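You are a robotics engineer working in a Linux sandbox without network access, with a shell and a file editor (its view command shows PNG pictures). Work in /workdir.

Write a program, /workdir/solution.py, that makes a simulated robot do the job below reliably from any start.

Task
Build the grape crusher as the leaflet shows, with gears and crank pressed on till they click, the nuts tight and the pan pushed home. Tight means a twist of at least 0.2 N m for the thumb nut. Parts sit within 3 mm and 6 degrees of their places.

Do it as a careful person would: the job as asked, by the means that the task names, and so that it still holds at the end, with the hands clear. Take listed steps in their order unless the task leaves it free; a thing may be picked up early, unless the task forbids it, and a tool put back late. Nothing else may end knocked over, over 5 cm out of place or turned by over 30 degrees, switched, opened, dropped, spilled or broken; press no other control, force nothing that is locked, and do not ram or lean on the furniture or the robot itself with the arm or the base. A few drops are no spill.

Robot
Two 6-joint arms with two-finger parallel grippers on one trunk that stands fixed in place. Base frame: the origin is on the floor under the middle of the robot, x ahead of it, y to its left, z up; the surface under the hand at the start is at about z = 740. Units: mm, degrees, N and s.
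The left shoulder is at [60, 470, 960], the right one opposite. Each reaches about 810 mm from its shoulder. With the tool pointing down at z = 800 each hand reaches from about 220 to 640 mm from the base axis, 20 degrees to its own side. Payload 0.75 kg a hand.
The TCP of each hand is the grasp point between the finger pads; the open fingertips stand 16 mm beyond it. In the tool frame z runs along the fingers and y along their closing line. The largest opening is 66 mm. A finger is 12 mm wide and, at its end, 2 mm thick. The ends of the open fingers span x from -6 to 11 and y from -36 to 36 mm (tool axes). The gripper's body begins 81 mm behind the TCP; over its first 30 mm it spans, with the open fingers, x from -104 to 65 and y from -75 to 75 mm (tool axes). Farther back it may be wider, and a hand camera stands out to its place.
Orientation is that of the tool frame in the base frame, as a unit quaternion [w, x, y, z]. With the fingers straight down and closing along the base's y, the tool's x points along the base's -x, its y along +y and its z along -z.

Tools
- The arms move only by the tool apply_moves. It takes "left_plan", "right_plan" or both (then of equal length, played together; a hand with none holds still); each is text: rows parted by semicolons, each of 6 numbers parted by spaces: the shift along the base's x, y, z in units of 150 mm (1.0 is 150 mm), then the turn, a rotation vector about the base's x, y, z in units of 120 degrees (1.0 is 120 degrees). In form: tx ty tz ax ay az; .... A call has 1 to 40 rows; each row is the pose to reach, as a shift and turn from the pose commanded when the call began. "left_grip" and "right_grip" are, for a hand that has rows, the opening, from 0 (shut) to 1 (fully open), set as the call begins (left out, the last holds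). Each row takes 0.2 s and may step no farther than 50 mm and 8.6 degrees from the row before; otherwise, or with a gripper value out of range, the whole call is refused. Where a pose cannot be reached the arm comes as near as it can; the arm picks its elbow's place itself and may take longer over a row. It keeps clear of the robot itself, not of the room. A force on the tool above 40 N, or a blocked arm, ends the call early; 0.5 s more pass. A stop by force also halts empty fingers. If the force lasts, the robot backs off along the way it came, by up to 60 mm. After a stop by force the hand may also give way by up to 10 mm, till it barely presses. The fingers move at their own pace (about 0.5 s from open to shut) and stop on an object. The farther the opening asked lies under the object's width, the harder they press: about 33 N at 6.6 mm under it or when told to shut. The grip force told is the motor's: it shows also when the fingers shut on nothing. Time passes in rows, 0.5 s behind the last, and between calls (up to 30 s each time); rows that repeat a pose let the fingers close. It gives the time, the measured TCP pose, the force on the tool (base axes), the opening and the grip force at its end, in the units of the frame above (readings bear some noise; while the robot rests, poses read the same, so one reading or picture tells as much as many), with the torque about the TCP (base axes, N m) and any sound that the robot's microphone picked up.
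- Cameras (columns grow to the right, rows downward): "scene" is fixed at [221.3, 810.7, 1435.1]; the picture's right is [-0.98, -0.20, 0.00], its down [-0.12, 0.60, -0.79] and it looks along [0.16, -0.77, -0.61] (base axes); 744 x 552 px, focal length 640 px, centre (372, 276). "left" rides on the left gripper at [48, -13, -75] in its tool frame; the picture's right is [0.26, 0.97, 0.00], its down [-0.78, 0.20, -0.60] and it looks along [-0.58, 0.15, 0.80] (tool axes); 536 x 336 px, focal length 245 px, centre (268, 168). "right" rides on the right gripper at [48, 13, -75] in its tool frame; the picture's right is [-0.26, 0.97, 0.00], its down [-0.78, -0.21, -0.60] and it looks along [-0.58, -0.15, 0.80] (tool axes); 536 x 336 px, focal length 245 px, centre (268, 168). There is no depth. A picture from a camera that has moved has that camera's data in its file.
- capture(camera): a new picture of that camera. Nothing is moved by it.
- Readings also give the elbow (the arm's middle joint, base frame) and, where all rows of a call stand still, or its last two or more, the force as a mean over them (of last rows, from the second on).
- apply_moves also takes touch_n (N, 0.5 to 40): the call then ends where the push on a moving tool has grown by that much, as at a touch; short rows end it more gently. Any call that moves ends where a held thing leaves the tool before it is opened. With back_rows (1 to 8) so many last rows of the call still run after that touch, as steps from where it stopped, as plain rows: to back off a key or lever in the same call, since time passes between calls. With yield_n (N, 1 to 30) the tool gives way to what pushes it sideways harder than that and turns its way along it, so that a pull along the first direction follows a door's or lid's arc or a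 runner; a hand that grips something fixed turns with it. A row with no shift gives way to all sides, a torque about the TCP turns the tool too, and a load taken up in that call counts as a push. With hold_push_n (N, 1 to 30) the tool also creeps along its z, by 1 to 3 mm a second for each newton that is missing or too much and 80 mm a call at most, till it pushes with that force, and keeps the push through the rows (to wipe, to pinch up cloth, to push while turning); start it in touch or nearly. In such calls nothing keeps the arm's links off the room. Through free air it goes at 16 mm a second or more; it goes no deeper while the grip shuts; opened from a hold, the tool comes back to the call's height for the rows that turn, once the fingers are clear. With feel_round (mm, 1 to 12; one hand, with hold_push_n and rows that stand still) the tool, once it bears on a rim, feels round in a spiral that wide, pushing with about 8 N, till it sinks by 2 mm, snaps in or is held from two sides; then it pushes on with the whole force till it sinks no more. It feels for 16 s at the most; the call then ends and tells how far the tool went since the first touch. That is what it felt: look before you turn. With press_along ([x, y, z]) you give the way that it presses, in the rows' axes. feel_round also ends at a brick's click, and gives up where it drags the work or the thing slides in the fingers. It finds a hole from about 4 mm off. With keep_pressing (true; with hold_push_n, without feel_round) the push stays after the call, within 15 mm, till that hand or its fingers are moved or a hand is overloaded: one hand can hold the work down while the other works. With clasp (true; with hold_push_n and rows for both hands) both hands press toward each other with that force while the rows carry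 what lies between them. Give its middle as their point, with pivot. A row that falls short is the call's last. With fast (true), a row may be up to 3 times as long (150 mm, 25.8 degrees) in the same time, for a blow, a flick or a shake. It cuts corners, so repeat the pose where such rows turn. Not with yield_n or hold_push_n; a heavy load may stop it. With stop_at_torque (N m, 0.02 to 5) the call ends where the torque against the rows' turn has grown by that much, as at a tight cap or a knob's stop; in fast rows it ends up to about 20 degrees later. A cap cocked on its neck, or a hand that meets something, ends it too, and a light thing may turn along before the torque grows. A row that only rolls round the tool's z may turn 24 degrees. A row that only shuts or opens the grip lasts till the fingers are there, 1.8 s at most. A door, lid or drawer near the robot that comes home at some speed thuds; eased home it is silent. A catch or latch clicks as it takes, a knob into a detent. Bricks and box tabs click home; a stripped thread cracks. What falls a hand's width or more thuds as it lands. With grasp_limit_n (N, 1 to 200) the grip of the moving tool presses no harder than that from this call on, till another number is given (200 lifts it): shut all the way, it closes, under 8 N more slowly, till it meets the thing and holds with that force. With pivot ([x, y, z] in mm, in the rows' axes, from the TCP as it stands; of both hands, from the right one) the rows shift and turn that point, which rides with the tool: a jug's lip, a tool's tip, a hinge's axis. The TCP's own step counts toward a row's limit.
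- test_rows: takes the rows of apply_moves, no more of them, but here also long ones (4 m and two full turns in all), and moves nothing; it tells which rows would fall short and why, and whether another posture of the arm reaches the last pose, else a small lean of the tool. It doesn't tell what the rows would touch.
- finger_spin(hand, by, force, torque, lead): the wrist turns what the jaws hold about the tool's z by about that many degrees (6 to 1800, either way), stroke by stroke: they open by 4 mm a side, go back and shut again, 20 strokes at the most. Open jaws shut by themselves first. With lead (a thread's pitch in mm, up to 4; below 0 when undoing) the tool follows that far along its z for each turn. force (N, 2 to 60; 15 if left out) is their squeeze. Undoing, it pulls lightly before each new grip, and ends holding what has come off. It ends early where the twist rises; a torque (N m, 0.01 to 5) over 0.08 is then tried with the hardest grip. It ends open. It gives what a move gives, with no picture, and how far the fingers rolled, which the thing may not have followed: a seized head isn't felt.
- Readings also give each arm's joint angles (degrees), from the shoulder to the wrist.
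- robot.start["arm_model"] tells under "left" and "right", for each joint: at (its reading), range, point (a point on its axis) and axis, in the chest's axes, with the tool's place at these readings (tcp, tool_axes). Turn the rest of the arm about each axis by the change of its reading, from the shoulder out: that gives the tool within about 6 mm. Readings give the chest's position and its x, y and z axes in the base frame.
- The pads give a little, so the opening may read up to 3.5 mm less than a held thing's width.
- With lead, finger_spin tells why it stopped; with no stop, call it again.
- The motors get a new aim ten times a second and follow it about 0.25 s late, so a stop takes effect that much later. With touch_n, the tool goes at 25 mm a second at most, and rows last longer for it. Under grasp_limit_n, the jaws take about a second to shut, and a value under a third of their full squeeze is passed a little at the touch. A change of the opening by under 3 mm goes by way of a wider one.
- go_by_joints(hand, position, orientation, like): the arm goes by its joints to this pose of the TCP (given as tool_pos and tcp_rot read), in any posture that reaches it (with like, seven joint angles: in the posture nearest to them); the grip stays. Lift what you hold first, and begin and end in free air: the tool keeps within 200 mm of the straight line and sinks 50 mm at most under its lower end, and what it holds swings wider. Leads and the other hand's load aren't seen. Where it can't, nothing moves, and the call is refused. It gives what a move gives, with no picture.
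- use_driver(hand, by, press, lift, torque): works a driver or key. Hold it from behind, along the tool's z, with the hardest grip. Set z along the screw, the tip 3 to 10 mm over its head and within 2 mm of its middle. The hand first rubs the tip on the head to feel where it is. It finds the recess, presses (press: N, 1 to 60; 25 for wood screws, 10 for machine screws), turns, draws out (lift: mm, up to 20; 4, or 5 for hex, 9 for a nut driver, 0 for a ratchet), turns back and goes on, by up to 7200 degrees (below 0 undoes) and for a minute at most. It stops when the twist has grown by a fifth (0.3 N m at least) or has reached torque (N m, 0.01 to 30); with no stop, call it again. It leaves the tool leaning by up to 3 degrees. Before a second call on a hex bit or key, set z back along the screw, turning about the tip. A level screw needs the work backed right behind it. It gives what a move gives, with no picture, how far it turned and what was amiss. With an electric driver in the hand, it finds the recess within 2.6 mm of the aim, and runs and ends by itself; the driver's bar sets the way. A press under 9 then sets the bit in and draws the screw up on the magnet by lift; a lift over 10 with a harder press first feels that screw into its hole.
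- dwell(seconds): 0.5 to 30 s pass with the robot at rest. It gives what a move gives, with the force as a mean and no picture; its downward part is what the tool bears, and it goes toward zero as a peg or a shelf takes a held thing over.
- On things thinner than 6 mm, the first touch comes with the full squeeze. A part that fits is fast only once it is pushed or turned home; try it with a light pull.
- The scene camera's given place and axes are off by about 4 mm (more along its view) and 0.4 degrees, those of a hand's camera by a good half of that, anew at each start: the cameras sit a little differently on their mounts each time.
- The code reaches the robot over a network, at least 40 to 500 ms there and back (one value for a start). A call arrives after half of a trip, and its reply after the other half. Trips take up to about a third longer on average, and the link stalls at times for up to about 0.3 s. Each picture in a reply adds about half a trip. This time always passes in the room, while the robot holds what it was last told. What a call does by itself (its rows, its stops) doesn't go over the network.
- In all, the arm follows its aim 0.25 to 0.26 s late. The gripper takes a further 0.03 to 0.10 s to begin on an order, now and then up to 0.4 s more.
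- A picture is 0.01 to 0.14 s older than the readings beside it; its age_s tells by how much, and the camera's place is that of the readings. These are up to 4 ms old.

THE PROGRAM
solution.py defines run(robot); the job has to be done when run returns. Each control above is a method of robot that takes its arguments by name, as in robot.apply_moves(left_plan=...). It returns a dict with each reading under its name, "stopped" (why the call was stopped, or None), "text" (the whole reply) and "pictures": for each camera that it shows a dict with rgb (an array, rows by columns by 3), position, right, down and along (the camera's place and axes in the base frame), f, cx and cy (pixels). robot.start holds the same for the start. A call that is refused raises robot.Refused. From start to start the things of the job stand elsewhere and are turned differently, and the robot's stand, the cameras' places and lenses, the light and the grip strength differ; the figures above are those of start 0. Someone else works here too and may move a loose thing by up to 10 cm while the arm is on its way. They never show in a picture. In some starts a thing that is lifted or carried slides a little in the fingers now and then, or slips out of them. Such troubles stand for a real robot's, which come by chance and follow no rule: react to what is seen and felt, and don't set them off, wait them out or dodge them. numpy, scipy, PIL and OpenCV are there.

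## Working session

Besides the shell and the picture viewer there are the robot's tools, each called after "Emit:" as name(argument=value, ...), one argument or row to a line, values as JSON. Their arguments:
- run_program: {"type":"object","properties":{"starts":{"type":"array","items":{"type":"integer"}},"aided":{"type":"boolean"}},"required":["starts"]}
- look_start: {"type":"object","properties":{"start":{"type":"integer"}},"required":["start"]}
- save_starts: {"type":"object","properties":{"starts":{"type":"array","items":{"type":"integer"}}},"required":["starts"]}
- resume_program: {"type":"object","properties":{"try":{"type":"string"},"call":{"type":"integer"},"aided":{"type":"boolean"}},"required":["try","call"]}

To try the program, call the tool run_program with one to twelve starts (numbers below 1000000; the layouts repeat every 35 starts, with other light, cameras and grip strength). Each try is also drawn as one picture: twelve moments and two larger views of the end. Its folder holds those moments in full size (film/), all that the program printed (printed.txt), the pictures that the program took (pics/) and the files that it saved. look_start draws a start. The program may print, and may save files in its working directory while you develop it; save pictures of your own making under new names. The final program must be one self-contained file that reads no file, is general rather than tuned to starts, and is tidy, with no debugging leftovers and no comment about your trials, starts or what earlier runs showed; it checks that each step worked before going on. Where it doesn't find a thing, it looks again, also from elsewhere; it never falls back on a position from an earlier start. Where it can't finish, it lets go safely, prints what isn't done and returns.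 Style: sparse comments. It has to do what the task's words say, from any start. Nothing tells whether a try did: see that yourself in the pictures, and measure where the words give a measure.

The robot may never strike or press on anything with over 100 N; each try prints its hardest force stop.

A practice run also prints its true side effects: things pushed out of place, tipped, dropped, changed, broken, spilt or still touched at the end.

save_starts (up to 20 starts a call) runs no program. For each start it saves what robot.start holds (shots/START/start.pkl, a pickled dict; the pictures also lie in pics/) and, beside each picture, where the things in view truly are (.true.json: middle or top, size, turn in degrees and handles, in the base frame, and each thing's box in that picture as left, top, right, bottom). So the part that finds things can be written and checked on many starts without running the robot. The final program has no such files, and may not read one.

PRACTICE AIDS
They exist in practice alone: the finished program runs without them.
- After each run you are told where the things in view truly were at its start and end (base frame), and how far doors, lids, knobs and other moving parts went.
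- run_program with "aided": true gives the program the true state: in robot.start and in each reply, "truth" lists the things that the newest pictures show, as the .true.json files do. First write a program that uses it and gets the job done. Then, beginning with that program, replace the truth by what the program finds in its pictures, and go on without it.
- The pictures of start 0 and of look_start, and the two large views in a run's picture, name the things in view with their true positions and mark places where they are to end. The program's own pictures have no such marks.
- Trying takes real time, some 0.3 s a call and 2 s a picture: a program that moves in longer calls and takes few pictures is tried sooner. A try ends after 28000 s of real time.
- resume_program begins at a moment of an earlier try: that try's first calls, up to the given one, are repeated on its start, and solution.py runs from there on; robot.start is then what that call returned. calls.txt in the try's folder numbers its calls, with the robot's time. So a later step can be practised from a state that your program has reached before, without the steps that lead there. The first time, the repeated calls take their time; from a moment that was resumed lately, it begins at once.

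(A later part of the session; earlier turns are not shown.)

```bash
cd /workdir && cat src/j_plan.py; cat src/l_fit.py
```

```text
# ---------------------------------------------------------------- grasps, and plans that chain them

STAND_OFF = 42.0
LANDMARKS = lattice([-56, 50], [-90, -45, 0, 45, 90], [10, 60, 115])


def fan(point, closing, approach, leans, depth, width, cost=0.0):
    """Grasps that close along one line, leaning about it, with the fingertips this far beyond a point."""
    grasps = []
    for lean, y in itertools.product(leans, (closing, -closing)):
        z = rot(closing, lean) @ approach
        R = np.array([np.cross(y, z), y, z]).T
        grasps.append((pose(R, point + z * depth - R @ TIP), width, cost))
    return grasps


def grasps_of(kind):
    o = np.zeros(3)
    if kind == 'block':
        high = sum((fan([-7, 0, 5 * math.sin(math.radians(a)) - 0.8], Y, -Z, [a], 0, 27.8, 1.0) for a in range(24, 61, 6)), [])
        return (fan(o, X, -Z, range(0, 181, 6), 4.5, 18) + fan(o, Y, -Z, range(0, 181, 10), 5, 27.8, 1.0)
                + high + fan(9.5 * Y, Z, X, range(0, 360, 15), 5, 16.6, 1.5))
    if kind == 'nut':
        return fan(2.5 * Z, Y, -Z, range(0, 181, 9), 4, 25.8)
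    if kind == 'bar':
        spots = [(y * Y + 4.75 * Z, abs(y) / 50) for y in (0, 20, -20, 44, -44, 60, -60)]
        return sum((fan(p, X, -Z, range(0, 66, 6), 4.5, 14, c) + fan(p, X, Z, range(0, 61, 15), 2.3, 14, c)
                    + fan(p, Z, X, range(-60, 61, 15), 4, 8.5, c) for p, c in spots), fan([0, 21, -6.5], Y, Z, range(-60, 61, 10), 2, 19.3, 3))
    if kind.endswith('roller'):
        return sum((fan(x * X, Y, -Z, range(-50, 21, 10), 5, 39.2, abs(x) / 20) for x in (0, -12)), [])
    if kind.endswith('gear'):
        ways = o, rot(X, 15) @ Y, rot(X, 15) @ -Z
        return [(G, w, c + 2 * (1 - G[0, 2])) for G, w, c in fan(*ways, range(-90, 1, 10), 3, 45.4) + fan(*ways, range(-80, -59, 5), 0, 45.4, 1)]
    if kind == 'crank':
        grasps = fan(o, Y, -Z, range(-80, 1, 10), 5, 21.2) + fan(o, Y, -Z, range(-60, 1, 20), 1.5, 21.2, 2)
        return [(pose(rot(X, a)) @ G, w, c + (a / 70) ** 2) for a in range(-48, 49, 12) for G, w, c in grasps]
    if kind == 'pan':
        walls = (fan([-48.8, y, z], X, -Z, range(-50, 51, 10), 7, 2) for y, z in ((-24, 12), (0, 16.5), (24, 12)))
        return sum(walls, fan(-62 * X, Y, -Z, range(-70, -9, 10), 4, 16, 3.5))
    return (fan([0, 41, 36], unit([0, 46.1, -8.9]), -unit([0, 8.9, 46.1]), range(-60, 61, 10), 7, 1.7)
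            + fan([44.1, 0, 36], unit([46.1, 0, -6.2]), -unit([6.2, 0, 46.1]), range(-60, 61, 10), 7, 1.7))


def spins(kind):
    """The turns that leave a part as it is."""
    axis, step = {'nut': (Z, 15), 'pan': (Z, 360), 'crank': (Z, 360), 'short roller': (X, 6), 'long roller': (X, 6),
                  'yellow gear': (X, 30), 'red gear': (X, 30)}.get(kind, (Z, 180))
    return np.array([pose(rot(axis, a)) for a in range(0, 360, step)])


def usable(kind, G, width):
    """Whether a grasp leaves the rest of the hand clear of the part."""
    finger, body = HANDS['left']
    shape = SHAPES[kind]
    return apart(body, G, shape, np.eye(4), 9) > 8 and min(apart(finger, G @ L, shape, np.eye(4), 2) for L in jaws(width + 6)) > 1.5


class Station:
    """A pose at which a part may be taken or left; way leads out of it. A twisted grasp turns the part as it shuts."""

    def __init__(self, T, way, cost=0.0, role='table', twist=(0, 0, 0)):
        self.T, self.way, self.cost, self.role, self.twist = T, np.asarray(way, float), cost, role, np.asarray(twist, float)

    def tools(self, grasps, spins):
        T = self.T @ spins @ grasps[:, None]
        if self.twist.any():
            tips = T[..., :3, :3] @ TIP + T[..., :3, 3]
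            T[..., :3, :3] = rmat(self.twist) @ T[..., :3, :3]
            T[..., :3, 3] = tips - T[..., :3, :3] @ TIP
        return T


class Grasp:
    """The tool's pose at a station, and the pose of the part between its shut fingers."""

    def __init__(self, arm, T, width, station, part):
        self.arm, self.T, self.width, self.station, self.part = arm, T, width, station, part
        self.spare = 5 if station.role == 'goal' else 7 + 0.25 * norm(station.twist)


class Planner(Seeker):
    """Finds how to take a part and get it to a goal, setting it down or handing it over on the way if need be."""

    grasp_lists = {}

    def free_spots(self, thing, avoid=()):
        """Level places with room round them for a part, well spread."""
        size = max(thing.shape.radius * 0.75, 30)
        P = lattice(np.arange(-200, 160, 20), np.arange(-560, 500, 20), [0]) + self.frame.T[:3, 3]
        rims = np.array([self.ground(P + d) for d in ring(2, 0, min(thing.shape.radius, 62) + 6, 12)])
        P[:, 2] = rims[0] + 12
        others = [(t.shape, t.T) for t in self.things if t is not thing and t.state != 'held' and not t.kind.endswith('board')]
        posts = [(np.vstack(t.shape.solids[1:]), t.T) for t in self.things if t.kind.endswith('board')]
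        room = np.min([shape.depth(put(inv(T), P)) for shape, T in others + list(avoid)], 0)
        for V, T in posts:
            room = np.minimum(room, np.linalg.norm(put(T, V)[:, None, :2] - P[:, :2], axis=2).min(0))
        reach = np.min([np.linalg.norm(P - shoulder(h), axis=1) for h in SIDE], 0)
        room = np.minimum(room, P[:, 1] - self.wall - 70)
        keep = (np.ptp(rims, axis=0) == 0) & (room > size + 8) & (reach < 680) & (reach > 370) & (P[:, 0] - self.frame.T[0, 3] > EDGE + 25 + size)
        P, score, spots = P[keep], np.minimum(room[keep], size + 40) - 0.06 * np.linalg.norm(P[keep] - self.frame.T[:3, 3] + 130 * X, axis=1), []
        while len(P) and len(spots) < 14:
            spots.append(P[score.argmax()])
            far = np.linalg.norm(P - spots[-1], axis=1) > 55
            P, score = P[far], score[far]
        return spots

    def stopovers(self, thing, avoid=()):
        sides = enumerate(SIDES_UP[thing.kind][:{'block': 4, 'nut': 3}.get(thing.kind, 1)])
        stations = [Station(self.laid(thing.shape, rot(Z, a) @ onto(up, Z), p), 25 * Z, 1.5 * (n > 0) + norm(p - thing.T[:3, 3]) / 400)
                    for (n, (up, period)), p in itertools.product(sides, self.free_spots(thing, avoid)) for a in range(0, period, 30 if n else 15)]
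        if thing.kind == 'bar':
            stations += [Station(pose(rot(Z, a) @ rot(X, b) @ rot(Y, c), [400, 0, 1010]), 0 * Z, 1.5, 'air')
                         for a in range(0, 180, 30) for b in (-40, 0, 40, 90) for c in range(0, 360, 30)]
        return stations

    def reach_costs(self, h, T, way):
        """A quick price for tool poses, from the arm's posture and the table alone."""
        cost = np.full(T.shape[:-2], np.inf)
        body = HANDS[h][1]
        ok = (T[..., 2, 2] < 0.3) & (T[..., 2, :3] @ body.V[::3].T + T[..., 2, 3:] > TABLE + 8).all(-1)
        T = T[ok]
        back, out = T.copy(), T.copy()
        back[:, :3, 3] -= T[:, :3, 2] * STAND_OFF
        out[:, :3, 3] += way
        q = [self.cal.roughly(h, U) for U in (T, back, out)]
        swing = np.maximum(np.abs(q[1] - q[0]).max(1), np.abs(q[2] - q[0]).max(1))
        lean = 0.8 * (1 + T[:, 2, 2]) + 4 * np.minimum(T[:, 2, 0], 0) ** 2
        lean += 2 * np.maximum(1 - (q[0][:, 4] - 10) / 30, 0) ** 2 + self.distaste(h, T)
        cost[ok] = np.nan_to_num(strain(q[0]) + 0.5 * np.maximum(strain(q[1]), strain(q[2])) + (swing / 30) ** 4 + lean, nan=np.inf, posinf=np.inf)
        return cost

    def blindness(self, h, T):
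        """A price for tool poses whose camera sees little of the frame."""
        C = T @ self.cal.mount(h)
        Q = (put(self.frame.T, LANDMARKS) - C[..., None, :3, 3]) @ C[..., :3, :3]
        seen = (np.abs(Q[..., 0]) < Q[..., 2]) & (Q[..., 1] > -0.62 * Q[..., 2]) & (Q[..., 1] < 0.25 * Q[..., 2])
        return 3 * np.maximum(1 - seen.sum(-1) / 4, 0) ** 2

    def crowding(self, thing, grasp, others, least):
        """The price of how little room a grasp leaves at a station."""
        h, T, way, wide = grasp.arm.h, grasp.T, grasp.station.way, grasp.width + grasp.spare
        room, price = self.room(h, T, wide, others), 0
        if room > least and grasp.station.twist.any():
            room = min(room, self.room(h, T, wide + 4, [(thing.shape, thing.T)]) + 1)
            price = 4 * (apart_all(thing.shape, shifted(grasp.part, 3 * Z), others, 6) < -1)
        if room > least:
            near = min(self.room(h, shifted(T, -T[:3, 2] * d), wide, others) for d in (12, 26, STAND_OFF))
            room = min(room, near, *(self.room(h, shifted(T, way * share), grasp.width, others) for share in (0.5, 1)))
        if room > least and grasp.station.role == 'table':
            room = min(room, self.gap_to(thing.shape, shifted(grasp.part, 6 * Z), others, 6) * 2 - 3)
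        return price + 1.5 * (1 - room / 8) ** 2 + 1.5 * max(2.2 - room, 0) if room > least else np.inf

    def starts(self, thing, twisted):
        """Where a part is, and the twists that a grasp may have against it."""
        twists = [0 * Z]
        if twisted and thing.state == 'loose' and not thing.anchor and thing.kind in ('block', 'bar', 'nut'):
            leans = [thing.T[:3, 1] * a for a in (0, -10, 10, -20, 20)] if thing.kind == 'bar' else [0 * Z]
            twists = [rvec(rot(Z, a) @ rmat(lean)) for a in (0, -12, 12, -24, 24, -33, 33, -41, 41, -48, 48) for lean in leans]
        return [Station(thing.T, thing.way, (norm(t) / 12) ** 2, 'start', t) for t in twists]

    def plan(self, thing, goals, stopovers=(), twisted=False):
        """The cheapest chain of grasps from where a part is to a goal, as (take, leave) pairs, and its price."""
        kind, arms = thing.kind, list(self.arms.values())
        if kind not in self.grasp_lists:
            self.grasp_lists[kind] = [g for g in grasps_of(kind) if usable(kind, *g[:2])]
        classes = [(arm, *g) for arm in arms for g in self.grasp_lists[kind]]
        holder = next((a for a in arms if a.held is thing), None)
        if holder:
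            classes.append((holder, inv(holder.hold), holder.span, 0.0))
        starts = self.starts(thing, twisted)
        stations, S = starts + list(goals) + list(stopovers), spins(kind)
        G, widths, hands = np.array([c[1] for c in classes]), np.array([c[2] for c in classes]), np.array([c[0].h for c in classes])
        table = np.empty((len(stations), len(classes), len(S)), np.float32)
        for (m, station), h in itertools.product(enumerate(stations), SIDE):
            T = station.tools(G[hands == h], S)
            table[m, hands == h] = self.reach_costs(h, T, station.way) + station.cost / 2
            table[m, hands == h] += 30 * (norm(station.twist) > 30) * (widths[hands == h, None] > 19)
            if station.role == 'goal':
                table[m, hands == h] += self.blindness(h, at(*station.way) @ T)
        table += np.array([c[3] for c in classes])[:, None] / 2
        if holder:
            table[0], table[0, -1] = np.inf, 0
            table[1:1 + len(goals), -1] += 10 * holder.worn
        air = np.array([s.role == 'air' for s in stations])
        others, checked = self.around(thing), {(0, len(classes) - 1, 0)} if holder else set()
        costs, other_hand = table.min(2), hands[:, None] != np.array(list(SIDE))
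        for _ in range(4000):
            chain, price = cheapest(costs, len(starts), len(starts) + len(goals), air, other_hand, len(classes) - 1 if holder else None)
            if not chain:
                break
            steps, sound = [], True
            for m, k in chain:
                n = int(table[m, k].argmin())
                T = stations[m].tools(G[k:k + 1], S[n:n + 1])[0, 0]
                steps.append(Grasp(classes[k][0], T, classes[k][2], stations[m], T @ inv(G[k])))
                if sound and (m, k, n) not in checked:
                    checked.add((m, k, n))
                    extra = self.crowding(thing, steps[-1], others, -1 if holder and k == len(classes) - 1 else 0.7)
                    table[m, k, n] += extra
                    costs[m, k], sound = table[m, k].min(), extra < 0.25
            for i in range(1, len(steps) - 1, 2):
                give, take = steps[i:i + 2]
                if sound and give.station.role == 'air' and not self.can_pass(give, take):
                    costs[chain[i + 1]], sound = np.inf, False
            if sound:
                return list(zip(steps[::2], steps[1::2])), price
        return None, np.inf

    def best_plan(self, thing, goals, avoid=()):
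        legs, price = self.plan(thing, goals)
        if price > 5:
            legs, price = self.plan(thing, goals, (), True)
        if price > 7.5:
            legs, price = self.plan(thing, goals, self.stopovers(thing, avoid), True)
        return legs, price

    def can_pass(self, give, take):
        giver = self.hand_parts(give.arm.h, give.T, give.width + 12)
        return (norm(give.T[:3, 3] - take.T[:3, 3]) > 38 and angle(give.T[:3, 2], take.T[:3, 2]) > 70
                and min(self.room(take.arm.h, shifted(take.T, -take.T[:3, 2] * d), take.width + 14, giver, 14) for d in (0, STAND_OFF)) > 12)


def cheapest(costs, starts, first, air, other_hand, held):
    """The best chain of (station, grasp), by up to four grasps. The stations are starts, goals and, from first on, stopovers.

    In the air a part can only pass from one hand to the other."""
    values, moves = [costs[starts:first].min(0)], []
    for _ in range(3 if len(costs) > first else 0):
        onward = costs[first:] + values[-1]
        if held is not None:
            onward[:, held] = np.inf
        by_hand = np.stack([np.where(air[first:, None] & ~other_hand[:, j], np.inf, onward) for j in (0, 1)])
        then, rest = by_hand.argmin(2), by_hand.min(2)
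        mine = other_hand[:, 0].astype(int)
        total = costs[first:] + rest[mine].T + 3.0
        via = total.argmin(0)
        moves.append((first + via, then[mine, via]))
        values.append(total.min(0))
    totals = costs[:starts].min(0) + np.array(values)
    legs, k = np.unravel_index(totals.argmin(), totals.shape)
    price, chain = float(totals[legs, k]), [(costs[:starts, k].argmin(), k)]
    if not np.isfinite(price):
        return None, price
    for via, then in moves[:legs][::-1]:
        chain += [(via[k], k), (via[k], then[k])]
        k = then[k]
    return chain + [(starts + costs[starts:first, k].argmin(), k)], price


# ---------------------------------------------------------------- putting parts in

def untried(tried, way):
    """The likeliest place of a hole, across a way, after it was missed at some places."""
    P = lattice(*[np.arange(-3, 3.1, 0.2)] * 2, [0]) @ onto(Z, way).T
    apart = np.linalg.norm(P[:, None] - np.reshape(tried, (-1, 3)), axis=2)
    weight = (1 + (P * P).sum(1) / 1.5) ** -2.5 * (1 - 0.8 * np.exp(-(apart / 0.8) ** 4)).prod(1)
    return P[(np.exp(-((P[:, None] - P) ** 2).sum(2) / 0.5) @ weight).argmax()]


class Fitter(Handler):
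    """Lines parts up with the frame by sight and pushes them home. Places are in the frame's coordinates."""

    def frame_in(self, view, hidden=()):
        """The frame's pose as a view has it."""
        T, doubt = self.cal.expect(view, 'frame')
        doubt = doubt + pivoted(spread(0.25, 0.8), T[:3, 3] - put(T, 110 * Z))
        fit = locate(view, FRAME, T, doubt, self.around(self.frame) + list(hidden))
        return fit.T if fit.support > 0.5 else T

    def sight(self, arm):
        """Where the frame is, and how the part lies in the hand, from one picture; None if it has left the hand."""
        view = self.snap(arm)
        return self.frame_in(view, [(arm.held.shape, arm.T @ arm.hold)]) if self.see_hold(arm, view) else None

    def line_up(self, arm, goal, point, way, turn):
        """Brings the held part to a pose; one point of the tool matters most, and along a way it matters least."""
        T = goal @ inv(arm.hold)
        for n in range(4):
            if n and norm(gap(T, arm.T)[:3]) < turn:
                break
            behind = shifted(T, -5 * way)
            if arm.follow(arm.line(behind) + arm.line(shifted(T, -0.7 * way), start=behind), 15):
                raise Trouble('a %s met something on its way' % arm.held.kind)
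        arm.settle(T, point, 0.55, way, 4, 9)

    def seat(self, arm, local, lead, way, depth, short, turn=1.3):
        """Slides the held part along a way from where it could first touch, till it is at most a little short of a pose.

        Where it sticks, it is drawn back and tried beside."""
        F, tried, first = self.sight(arm), [], arm.hold
        if F is not None:
            arm.inside = arm.T[:3, 3]
            if arm.follow(arm.line(F @ shifted(local, -way * (depth + 6)) @ inv(arm.hold))):
                raise Trouble('a %s met something on its way' % arm.held.kind)
            F = self.sight(arm)
        while F is not None and len(tried) < 10:
            aside, point, ahead = untried(tried, way), put(arm.hold, lead), F[:3, :3] @ way
            self.line_up(arm, F @ shifted(local, aside - way * (depth + 2.5)), point, ahead, turn)
            say('    peck from', gap(inv(F) @ arm.T @ arm.hold, local), 'aside', aside)
            left = arm.slide(F @ shifted(local, aside) @ inv(arm.hold), point, ahead, min(0.7 * short, 1.5))
            miss = put(inv(F) @ arm.T, point) - put(local, lead)
            F = self.sight(arm)
            if F is None:
                return self.frame.T
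            off = gap(inv(F) @ arm.T @ arm.hold, local)
            say('    peck to', miss, 'left', float(left), 'seen', off, arm.force, truth(self, arm.held.kind))
            if left < short + 0.5 and -off[3:] @ way < short + 1.5 and norm(off[:3]) < 8 * turn:
                return F
            tried.append(miss - way * (miss @ way))
            arm.follow(arm.line(shifted(arm.T, -ahead * (depth + 3 - left))), 15, free=False)
            if norm(gap(arm.hold, first)[:3]) > 12 or norm(put(arm.hold, lead) - put(first, lead)) > 4 + arm.held.shape.radius / 15:
                break
        arm.worn = True
        raise Trouble('a %s does not go in' % arm.held.kind)

    def found_at(self, thing, views, home, way, span, tilts=(0,)):
        """A part's pose in the frame by some pictures, if it is near its place or up to span along the way out of it."""
        F, others = self.frame_in(views[-1], [(thing.shape, thing.T)]), self.around(thing)
        turns = [rmat(onto(Z, way) @ t) for t in lattice(tilts, tilts, [0])]
        guesses = [F @ pose(R @ home[:3, :3], home[:3, 3] + way * d) for d in np.arange(0, span + 1, 2) for R in turns]
        guesses = rank(thing.shape, views, guesses, np.zeros((1, 3)), 2, others)[:3] + [F @ home]
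        fits = [Fit(thing.shape, views, T, spread(2, 1.0), others=others) for T in guesses]
        fit = max(fits, key=lambda f: f.support + 0.03 * (f is fits[-1]))
        say('    found', thing.kind, float(fit.support), int(fit.size), gap(inv(F) @ fit.T, home))
        return inv(F) @ fit.T if fit.support > 0.5 else None

    def in_place(self, thing, view, home, way, span):
        """Whether a part is seen in its place. A doubtful sight is checked from elsewhere; a part that is gone counts as lost."""
        def near(local):
            return local is not None and norm(gap(local, home)[3:]) < 2.6 and norm(gap(local, home)[:3]) < (5 if thing.shape.radius < 40 else 3)

        home = min(home @ spins(thing.kind), key=lambda T: norm(gap(T, thing.local)[:3]))
        found, views = self.found_at(thing, [view], home, way, span) if view else None, []
        while not near(found) and len(views) < 2:
            point = put(self.frame.T @ home, thing.shape.mid) + self.frame.T[:3, :3] @ way * 8
            views.append(self.look_at(point, NEAR[thing.kind], None, views + [view] * bool(view), [thing], 50 if way[2] else 35))
            self.refresh(*views)
            found = self.found_at(thing, views, home, way, span, (0, -7, 7, -16, 16) if len(views) > 1 else (0,))
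        if found is None:
            self.lose(thing, thing.T)
        thing.local, thing.state = found, 'built' if near(found) else 'loose'
        thing.way, thing.sure = self.frame.T[:3, :3] @ way * max(span + 6 - gap(found, home)[3:] @ way, 8), True
        return near(found)

    def poke(self, points, way, distance, force, thing):
        """Pushes a part along with the shut fingertips, till one of these points of it is where it belongs."""
        F = self.frame.T
        way = F[:3, :3] @ way
        price, *push = self.fingertip(put(F, points), way, distance, thing)
        if not np.isfinite(price):
            raise Trouble('no finger can push a %s' % thing.kind)
        arm, T, tip = push
        say('    poke plan', arm.h, float(price), T[:3, 2], put(inv(F) @ T, tip))
        self.travel(arm, shifted(T, -way * (distance + 8) - T[:3, 2] * 15), 0)
        seen = self.frame_in(self.snap(arm))
        T, arm.inside = seen @ inv(F) @ T, arm.T[:3, 3]
        arm.follow(arm.line(shifted(T, -way * (distance + 6))))
        arm.settle(shifted(T, -way * (distance + 3)), tip, 0.8, way, 2)
        if distance > 30:
            arm.follow(arm.line(shifted(T, -way * 8), 5), 10, free=False)
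        arm.slide(shifted(T, way * 2), tip, way)
        arm.push(force * way, tip, way)
        short = (put(T, tip) - put(arm.T, tip)) @ way
        say('    poke', arm.h, put(inv(seen) @ arm.T, tip), arm.force, float(short))
        self.draw_back(arm, -way * min(distance + 6, 24) - arm.T[:3, 2] * 25)
        return arm

    def goal(self, local, way, cost=0.0):
        return Station(self.frame.T @ local, self.frame.T[:3, :3] @ way, cost, 'goal')

    def offer(self, thing, goals, farther=10 * Z):
        """Brings a part near the way in to one of its goals; returns the arm and the goal in the frame's coordinates."""
        F = self.frame.T
        leave = self.fetch(thing, goals)
        self.travel(leave.arm, shifted(leave.T, leave.station.way + farther))
        return leave.arm, inv(F) @ leave.part

    def leave_at(self, arm, local, state='loose'):
        self.let_go(arm, self.frame.T @ local, 'frame', state)
        return self.snap(arm)
```

```bash
cd /workdir && cat src/k_hand.py
```

```text
# ---------------------------------------------------------------- taking, carrying and leaving parts

POKES = np.array([leaning(a, tilt, roll) for tilt in range(0, 81, 10) for a in (range(-180, 180, 15) if tilt else (0,)) for roll in range(0, 360, 30)])


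def pivoted(doubt, lever):
    """A pose covariance about a point, for a body whose origin lies at lever from it."""
    B = np.eye(6)
    B[3:, :3] = np.cross(np.eye(3), lever).T * math.pi / 180
    return B @ doubt @ B.T


class Handler(Planner):
    """Moves parts about, checking each grasp by the fingers' width and by sight."""

    def confirm(self, thing):
        """Makes sure of how a loose part lies; one that is not there is looked for."""
        if not thing.sure and not thing.anchor:
            place = thing.T
            fit = self.inspect((thing.kind,), place, thing)
            if not fit:
                self.things.remove(thing)
                self.recover(place[:3, 3])
                raise Trouble('a %s was not where it had been seen' % thing.kind)
            thing.put_at(fit.T)
            thing.sure = True

    def forget(self, thing, where):
        self.things.remove(thing)
        self.lost_at = where[:3, 3]
        for arm in self.arms.values():
            arm.held = None if arm.held is thing else arm.held

    def lose(self, thing, where):
        self.forget(thing, where)
        raise Trouble('a %s has gone astray' % thing.kind)

    def refit(self, thing, view, doubt=1.5):
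        """Corrects the pose of a part that a hand is over; False if it is not there."""
        fit = locate(view, thing.shape, thing.T, spread(doubt, doubt), self.around(thing))
        if fit.support > 0.5 and fit.strain < 25:
            thing.put_at(fit.T, thing.anchor)
            return True
        return False

    def widest(self, arm, T, width, others):
        for extra in (22, 16, 12, 9, 7):
            if all(self.room(arm.h, shifted(T, -T[:3, 2] * d), min(width + extra, 66), others) > 2.5 for d in (0, 12, 26)):
                break
        return min(width + extra, 66)

    def take(self, thing, grasp):
        arm, G, twist = grasp.arm, inv(grasp.part) @ grasp.T, inv(thing.T) @ grasp.part
        self.travel(arm, shifted(grasp.T, -grasp.T[:3, 2] * STAND_OFF), self.widest(arm, grasp.T, grasp.width + grasp.spare - 7, self.around(thing)))
        thing.sure = False
        views = [self.snap(arm)]
        if not self.refit(thing, views[0]):
            while thing.anchor and not self.refit(thing, views[-1], 4):
                if len(views) > 2:
                    self.lose(thing, thing.T)
                views.append(self.look_at(put(thing.T, thing.shape.mid), NEAR[thing.kind], None, views, [thing]))
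            raise Trouble('a %s has moved' % thing.kind)
        self.close_on(arm, thing, thing.T @ twist, G, grasp.width)
        start = arm.T
        if not self.lift(arm) and norm(gap(arm.T, start)[3:]) < 8:
            self.let_go(arm, arm.T @ arm.hold, thing.anchor)
            raise Trouble('a %s did not come away' % thing.kind)
        self.check_hold(arm, 0.6 + norm(grasp.station.twist) / 30)

    def close_on(self, arm, thing, part, G, width):
        T = part @ G
        arm.inside = T[:3, 3] + thing.way
        stop = arm.follow(arm.line(shifted(T, -T[:3, 2] * 6))) or arm.shift(put(T, TIP), TIP, T[:3, 2])
        if stop or (T[:3, 3] - arm.T[:3, 3]) @ T[:3, 2] > 5.5:
            raise Trouble('the fingers met something beside a %s' % thing.kind)
        arm.settle(T, TIP, 0.7, T[:3, 2], 2)
        arm.grip(0)
        if not max(width - 4.5, 0.5) < arm.width < width + 2.5:
            raise Trouble('the fingers did not close on a %s as they should' % thing.kind)
        arm.hold = inv(arm.T) @ part
        arm.hold[1, 3] -= put(arm.hold, put(G, TIP))[1]
        arm.held, arm.span, arm.worn, thing.state = thing, width, False, 'held'

    def hand_over(self, thing, give, take):
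        giver, taker, G = give.arm, take.arm, inv(give.part) @ take.T
        self.travel(giver, give.T)
        self.check_hold(giver)
        part = giver.T @ giver.hold
        self.route(taker, taker.joints(part @ G @ at(0, 0, -STAND_OFF)), take.width + 28)
        view, hand = self.snap(taker, False), self.hand_parts(giver.h, giver.T, giver.width)
        fit = locate(view, thing.shape, part, spread(1.2, 2.5), hand)
        say('    pass', float(fit.support), int(fit.size), gap(fit.T, part))
        self.close_on(taker, thing, fit.T if fit.support > 0.5 and fit.strain < 25 else part, G, take.width)
        giver.grip(giver.span + 22)
        giver.held = taker.inside = None
        self.draw_back(giver)
        self.check_hold(taker, 0.8)

    def lift(self, arm):
        """Draws a held part out to where its hand is free again; False if it does not come."""
        T, arm.inside = within_reach(arm.h, pose(arm.T[:3, :3], arm.inside)), None
        return not arm.follow(arm.line(T)) and norm(T[:3, 3] - arm.T[:3, 3]) < 12

    def see_hold(self, arm, view, play=0.25):
        """Finds how a part lies between the fingers, if it still does. It counts as having slid only if that fits clearly better."""
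        thing, tool, others = arm.held, arm.T, self.around()
        T, pad, R = tool @ arm.hold, put(tool, TIP - 4 * Z), tool[:3, :3]
        doubt, sigmas = pivoted(spread([2, 5, 2], [2.5, 0.4, 2.5], R), T[:3, 3] - pad), (5, 4, 3, 2, 1.4, 1, 0.8, 0.8)
        kept = Fit(thing.shape, [view], T, doubt * play ** 2, sigmas[2:], others, True)
        fits = [(kept.support + 0.04, kept)] + [(f.support, f) for f in [Fit(thing.shape, [view], T, doubt, sigmas, others, True)]]
        if max(f.support for _, f in fits) < 0.7:
            steps = np.arange(-9, 9.1, 1.5)
            guesses = rank(thing.shape, [view], [about(pad, rot(R[:, 1], a)) @ T for a in range(-45, 46, 3)], lattice(steps, [0], steps) @ R.T, 3, others, True)
            fits += [(f.support - 0.05, f) for f in (Fit(thing.shape, [view], U, doubt, sigmas, others, True) for U in guesses[:4])]
        fit = max(fits, key=lambda f: f[0])[1]
        if arm.width < 0.5 or arm.width < 4 and (arm.span > 6 or fit.support < 0.42):
            return None
        if fit.support > 0.42:
            arm.hold = inv(tool) @ fit.T
        return fit

    def check_hold(self, arm, play=0.25):
        if not self.see_hold(arm, self.snap(arm), play):
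            self.lose(arm.held, arm.T)

    def let_go(self, arm, T, anchor=None, state='loose'):
        """Opens the fingers and draws them back, leaving the part at T."""
        thing = arm.held
        arm.grip(self.widest(arm, arm.T, arm.span, self.around()))
        arm.held, thing.state = None, state
        thing.put_at(T, anchor)
        self.draw_back(arm)

    def draw_back(self, arm, way=None):
        way = -arm.T[:3, 2] * STAND_OFF if way is None else way
        arm.inside = None
        arm.follow(arm.line(within_reach(arm.h, shifted(arm.T, way))), free=False)

    def set_down(self, thing, leave):
        arm = leave.arm
        self.travel(arm, shifted(leave.T, 25 * Z))
        self.check_hold(arm)
        T = leave.part @ inv(arm.hold)
        if norm(gap(T, leave.T)[:3]) > 6:
            return
        arm.inside = arm.T[:3, 3]
        if arm.follow(arm.line(shifted(T, 6 * Z))) or arm.shift(put(T, TIP) - 0.5 * Z, TIP, free=False):
            raise Trouble('a %s met something on its way down' % thing.kind)
        self.let_go(arm, self.laid(thing.shape, leave.part[:3, :3], put(arm.T @ arm.hold, thing.shape.mid)))
        thing.way, thing.sure = 25 * Z, self.refit(thing, self.snap(arm))

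    def fingertip(self, points, way, distance, thing):
        """The price, arm, tool pose and touching point of the best push with shut fingers that ends at one of some points."""
        others, options, best = self.around(thing), [], (np.inf,)
        tips = np.vstack([put(L, FINGER.solids[0][:4]) for L in jaws(0)])
        weights = np.exp(POKES.transpose(0, 2, 1) @ way @ tips.T)
        touch = weights @ tips / weights.sum(1, keepdims=True)
        for arm, (k, point) in itertools.product(self.arms.values(), enumerate(points)):
            T = np.array([pose(R, point - R @ p) for R, p in zip(POKES, touch)])
            cost = self.reach_costs(arm.h, T, -way * (distance + 12)) + (np.degrees(np.arccos(np.clip(POKES[:, :, 2] @ way, -1, 1))) / 45) ** 2
            options += [(c + 0.2 * k + 0.3 * (np.abs(arm.q - PARKED).max() < 8), arm, U, p) for c, U, p in zip(cost, T, touch) if np.isfinite(c)]
        for cost, arm, T, tip in sorted(options, key=lambda o: o[0]):
            if cost < best[0]:
                before, room = shifted(T, -way * (distance + 4)), self.room(arm.h, T, 0, others)
                if room > 0.5:
                    room = min(room, self.room(arm.h, before, 0, others), self.room(arm.h, before, 0, [(thing.shape, thing.T)]) + 3)
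                best = min(best, (cost + 4 * (1 - room / 8) ** 2 if room > 0.5 else np.inf, arm, T, tip), key=lambda b: b[0])
        return best

    def grasp_price(self, thing):
        return self.plan(thing, self.starts(thing, True), (), True)[1]

    def nudge(self, thing):
        """Pushes a part that no grasp reaches to where one does, or else toward the arms and away from the frame."""
        def openness(P):
            return 1.5 * min(FRAME.depth(put(inv(self.frame.T), P + 50 * Z)[None])[0], 100) - min(norm(P - shoulder(h)) for h in SIDE)

        T, others, options, best = thing.T, self.around(thing), [], (np.inf,)
        middle = put(T, thing.shape.mid)
        P = put(T, thing.shape.dots) - middle
        for way, distance in itertools.product(ring(2, 0, 1, 16), (25, 50)):
            end = middle + way * distance
            free = min(self.gap_to(thing.shape, shifted(T, 4 * Z + way * distance * share), others, 2) for share in (0.3, 0.6, 1)) > 0
            if free and end[0] > self.frame.T[0, 3] + EDGE + 45:
                thing.put_at(shifted(T, way * distance))
                price = self.grasp_price(thing)
                if np.isfinite(price) or openness(end) > openness(middle) + 15:
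                    options.append((min(price, 25) - openness(end) / 20, way, distance))
        thing.put_at(T)
        for price, way, distance in sorted(options, key=lambda o: o[0]):
            if price < best[0]:
                touch = middle + way * ((P @ way)[np.abs(P @ np.cross(way, Z)) < 5].min() + distance)
                cost, *push = self.fingertip([touch, touch + 3 * Z], way, distance, thing)
                best = min(best, (price + cost / 3, way, distance, *push), key=lambda b: b[0])
        if not np.isfinite(best[0]):
            raise Trouble('no hand reaches a %s' % thing.kind)
        _, way, distance, arm, T, _ = best
        say('    nudge', way, distance, arm.h, T[:3, 2])
        start = shifted(T, -way * (distance + 6))
        self.travel(arm, within_reach(arm.h, start @ at(0, 0, -25)), 0)
        arm.inside, thing.sure = arm.T[:3, 3], False
        arm.follow(arm.line(start))
        arm.settle(start, TIP, 1.5, way, 2)
        arm.follow(arm.line(T, 5), 10, free=False)
        thing.put_at(shifted(thing.T, way * distance))
        self.draw_back(arm, -way * 8 - arm.T[:3, 2] * 30)

    def fetch(self, thing, goals, avoid=()):
        """Gets a part into a hand that can leave it at one of the goals, and returns how."""
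        for _ in range(12):
            if thing.state != 'held':
                self.confirm(thing)
            legs, _ = self.best_plan(thing, goals, avoid)
            if not legs and (thing.state == 'held' or thing.anchor or np.isfinite(self.grasp_price(thing))):
                raise Trouble('no grasp gets a %s to its place' % thing.kind)
            if not legs:
                self.nudge(thing)
                continue
            take, leave = legs[0]
            if thing.state != 'held':
                self.take(thing, take)
            elif len(legs) == 1:
                return leave
            elif leave.station.role == 'air':
                self.hand_over(thing, leave, legs[1][0])
            else:
                self.set_down(thing, leave)
        raise Trouble('a %s does not get into a fit grasp' % thing.kind)

    def put_aside(self, thing, avoid=()):
        for _ in range(3):
            self.set_down(thing, self.fetch(thing, [s for s in self.stopovers(thing, avoid) if s.role == 'table'], avoid))
            if thing.state != 'held':
                return
        raise Trouble('a %s cannot be set down' % thing.kind)

    def regain(self):
        """After a trouble, gets the hands into free air and finds what has gone astray."""
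        for arm in self.arms.values():
            if arm.bound is not None and (arm.inside is not None or norm(gap(arm.T, arm.bound)[3:]) > 15):
                self.shunned.append((arm.h, arm.bound))
            arm.bound = None
            if arm.held and not self.see_hold(arm, self.snap(arm)):
                self.forget(arm.held, arm.T)
            if arm.inside is not None and arm.held:
                self.lift(arm)
            elif arm.inside is not None:
                arm.grip(min(max(arm.opening, arm.width + 8), 66))
                self.draw_back(arm)
        if self.stocked:
            self.recover(self.lost_at)
```

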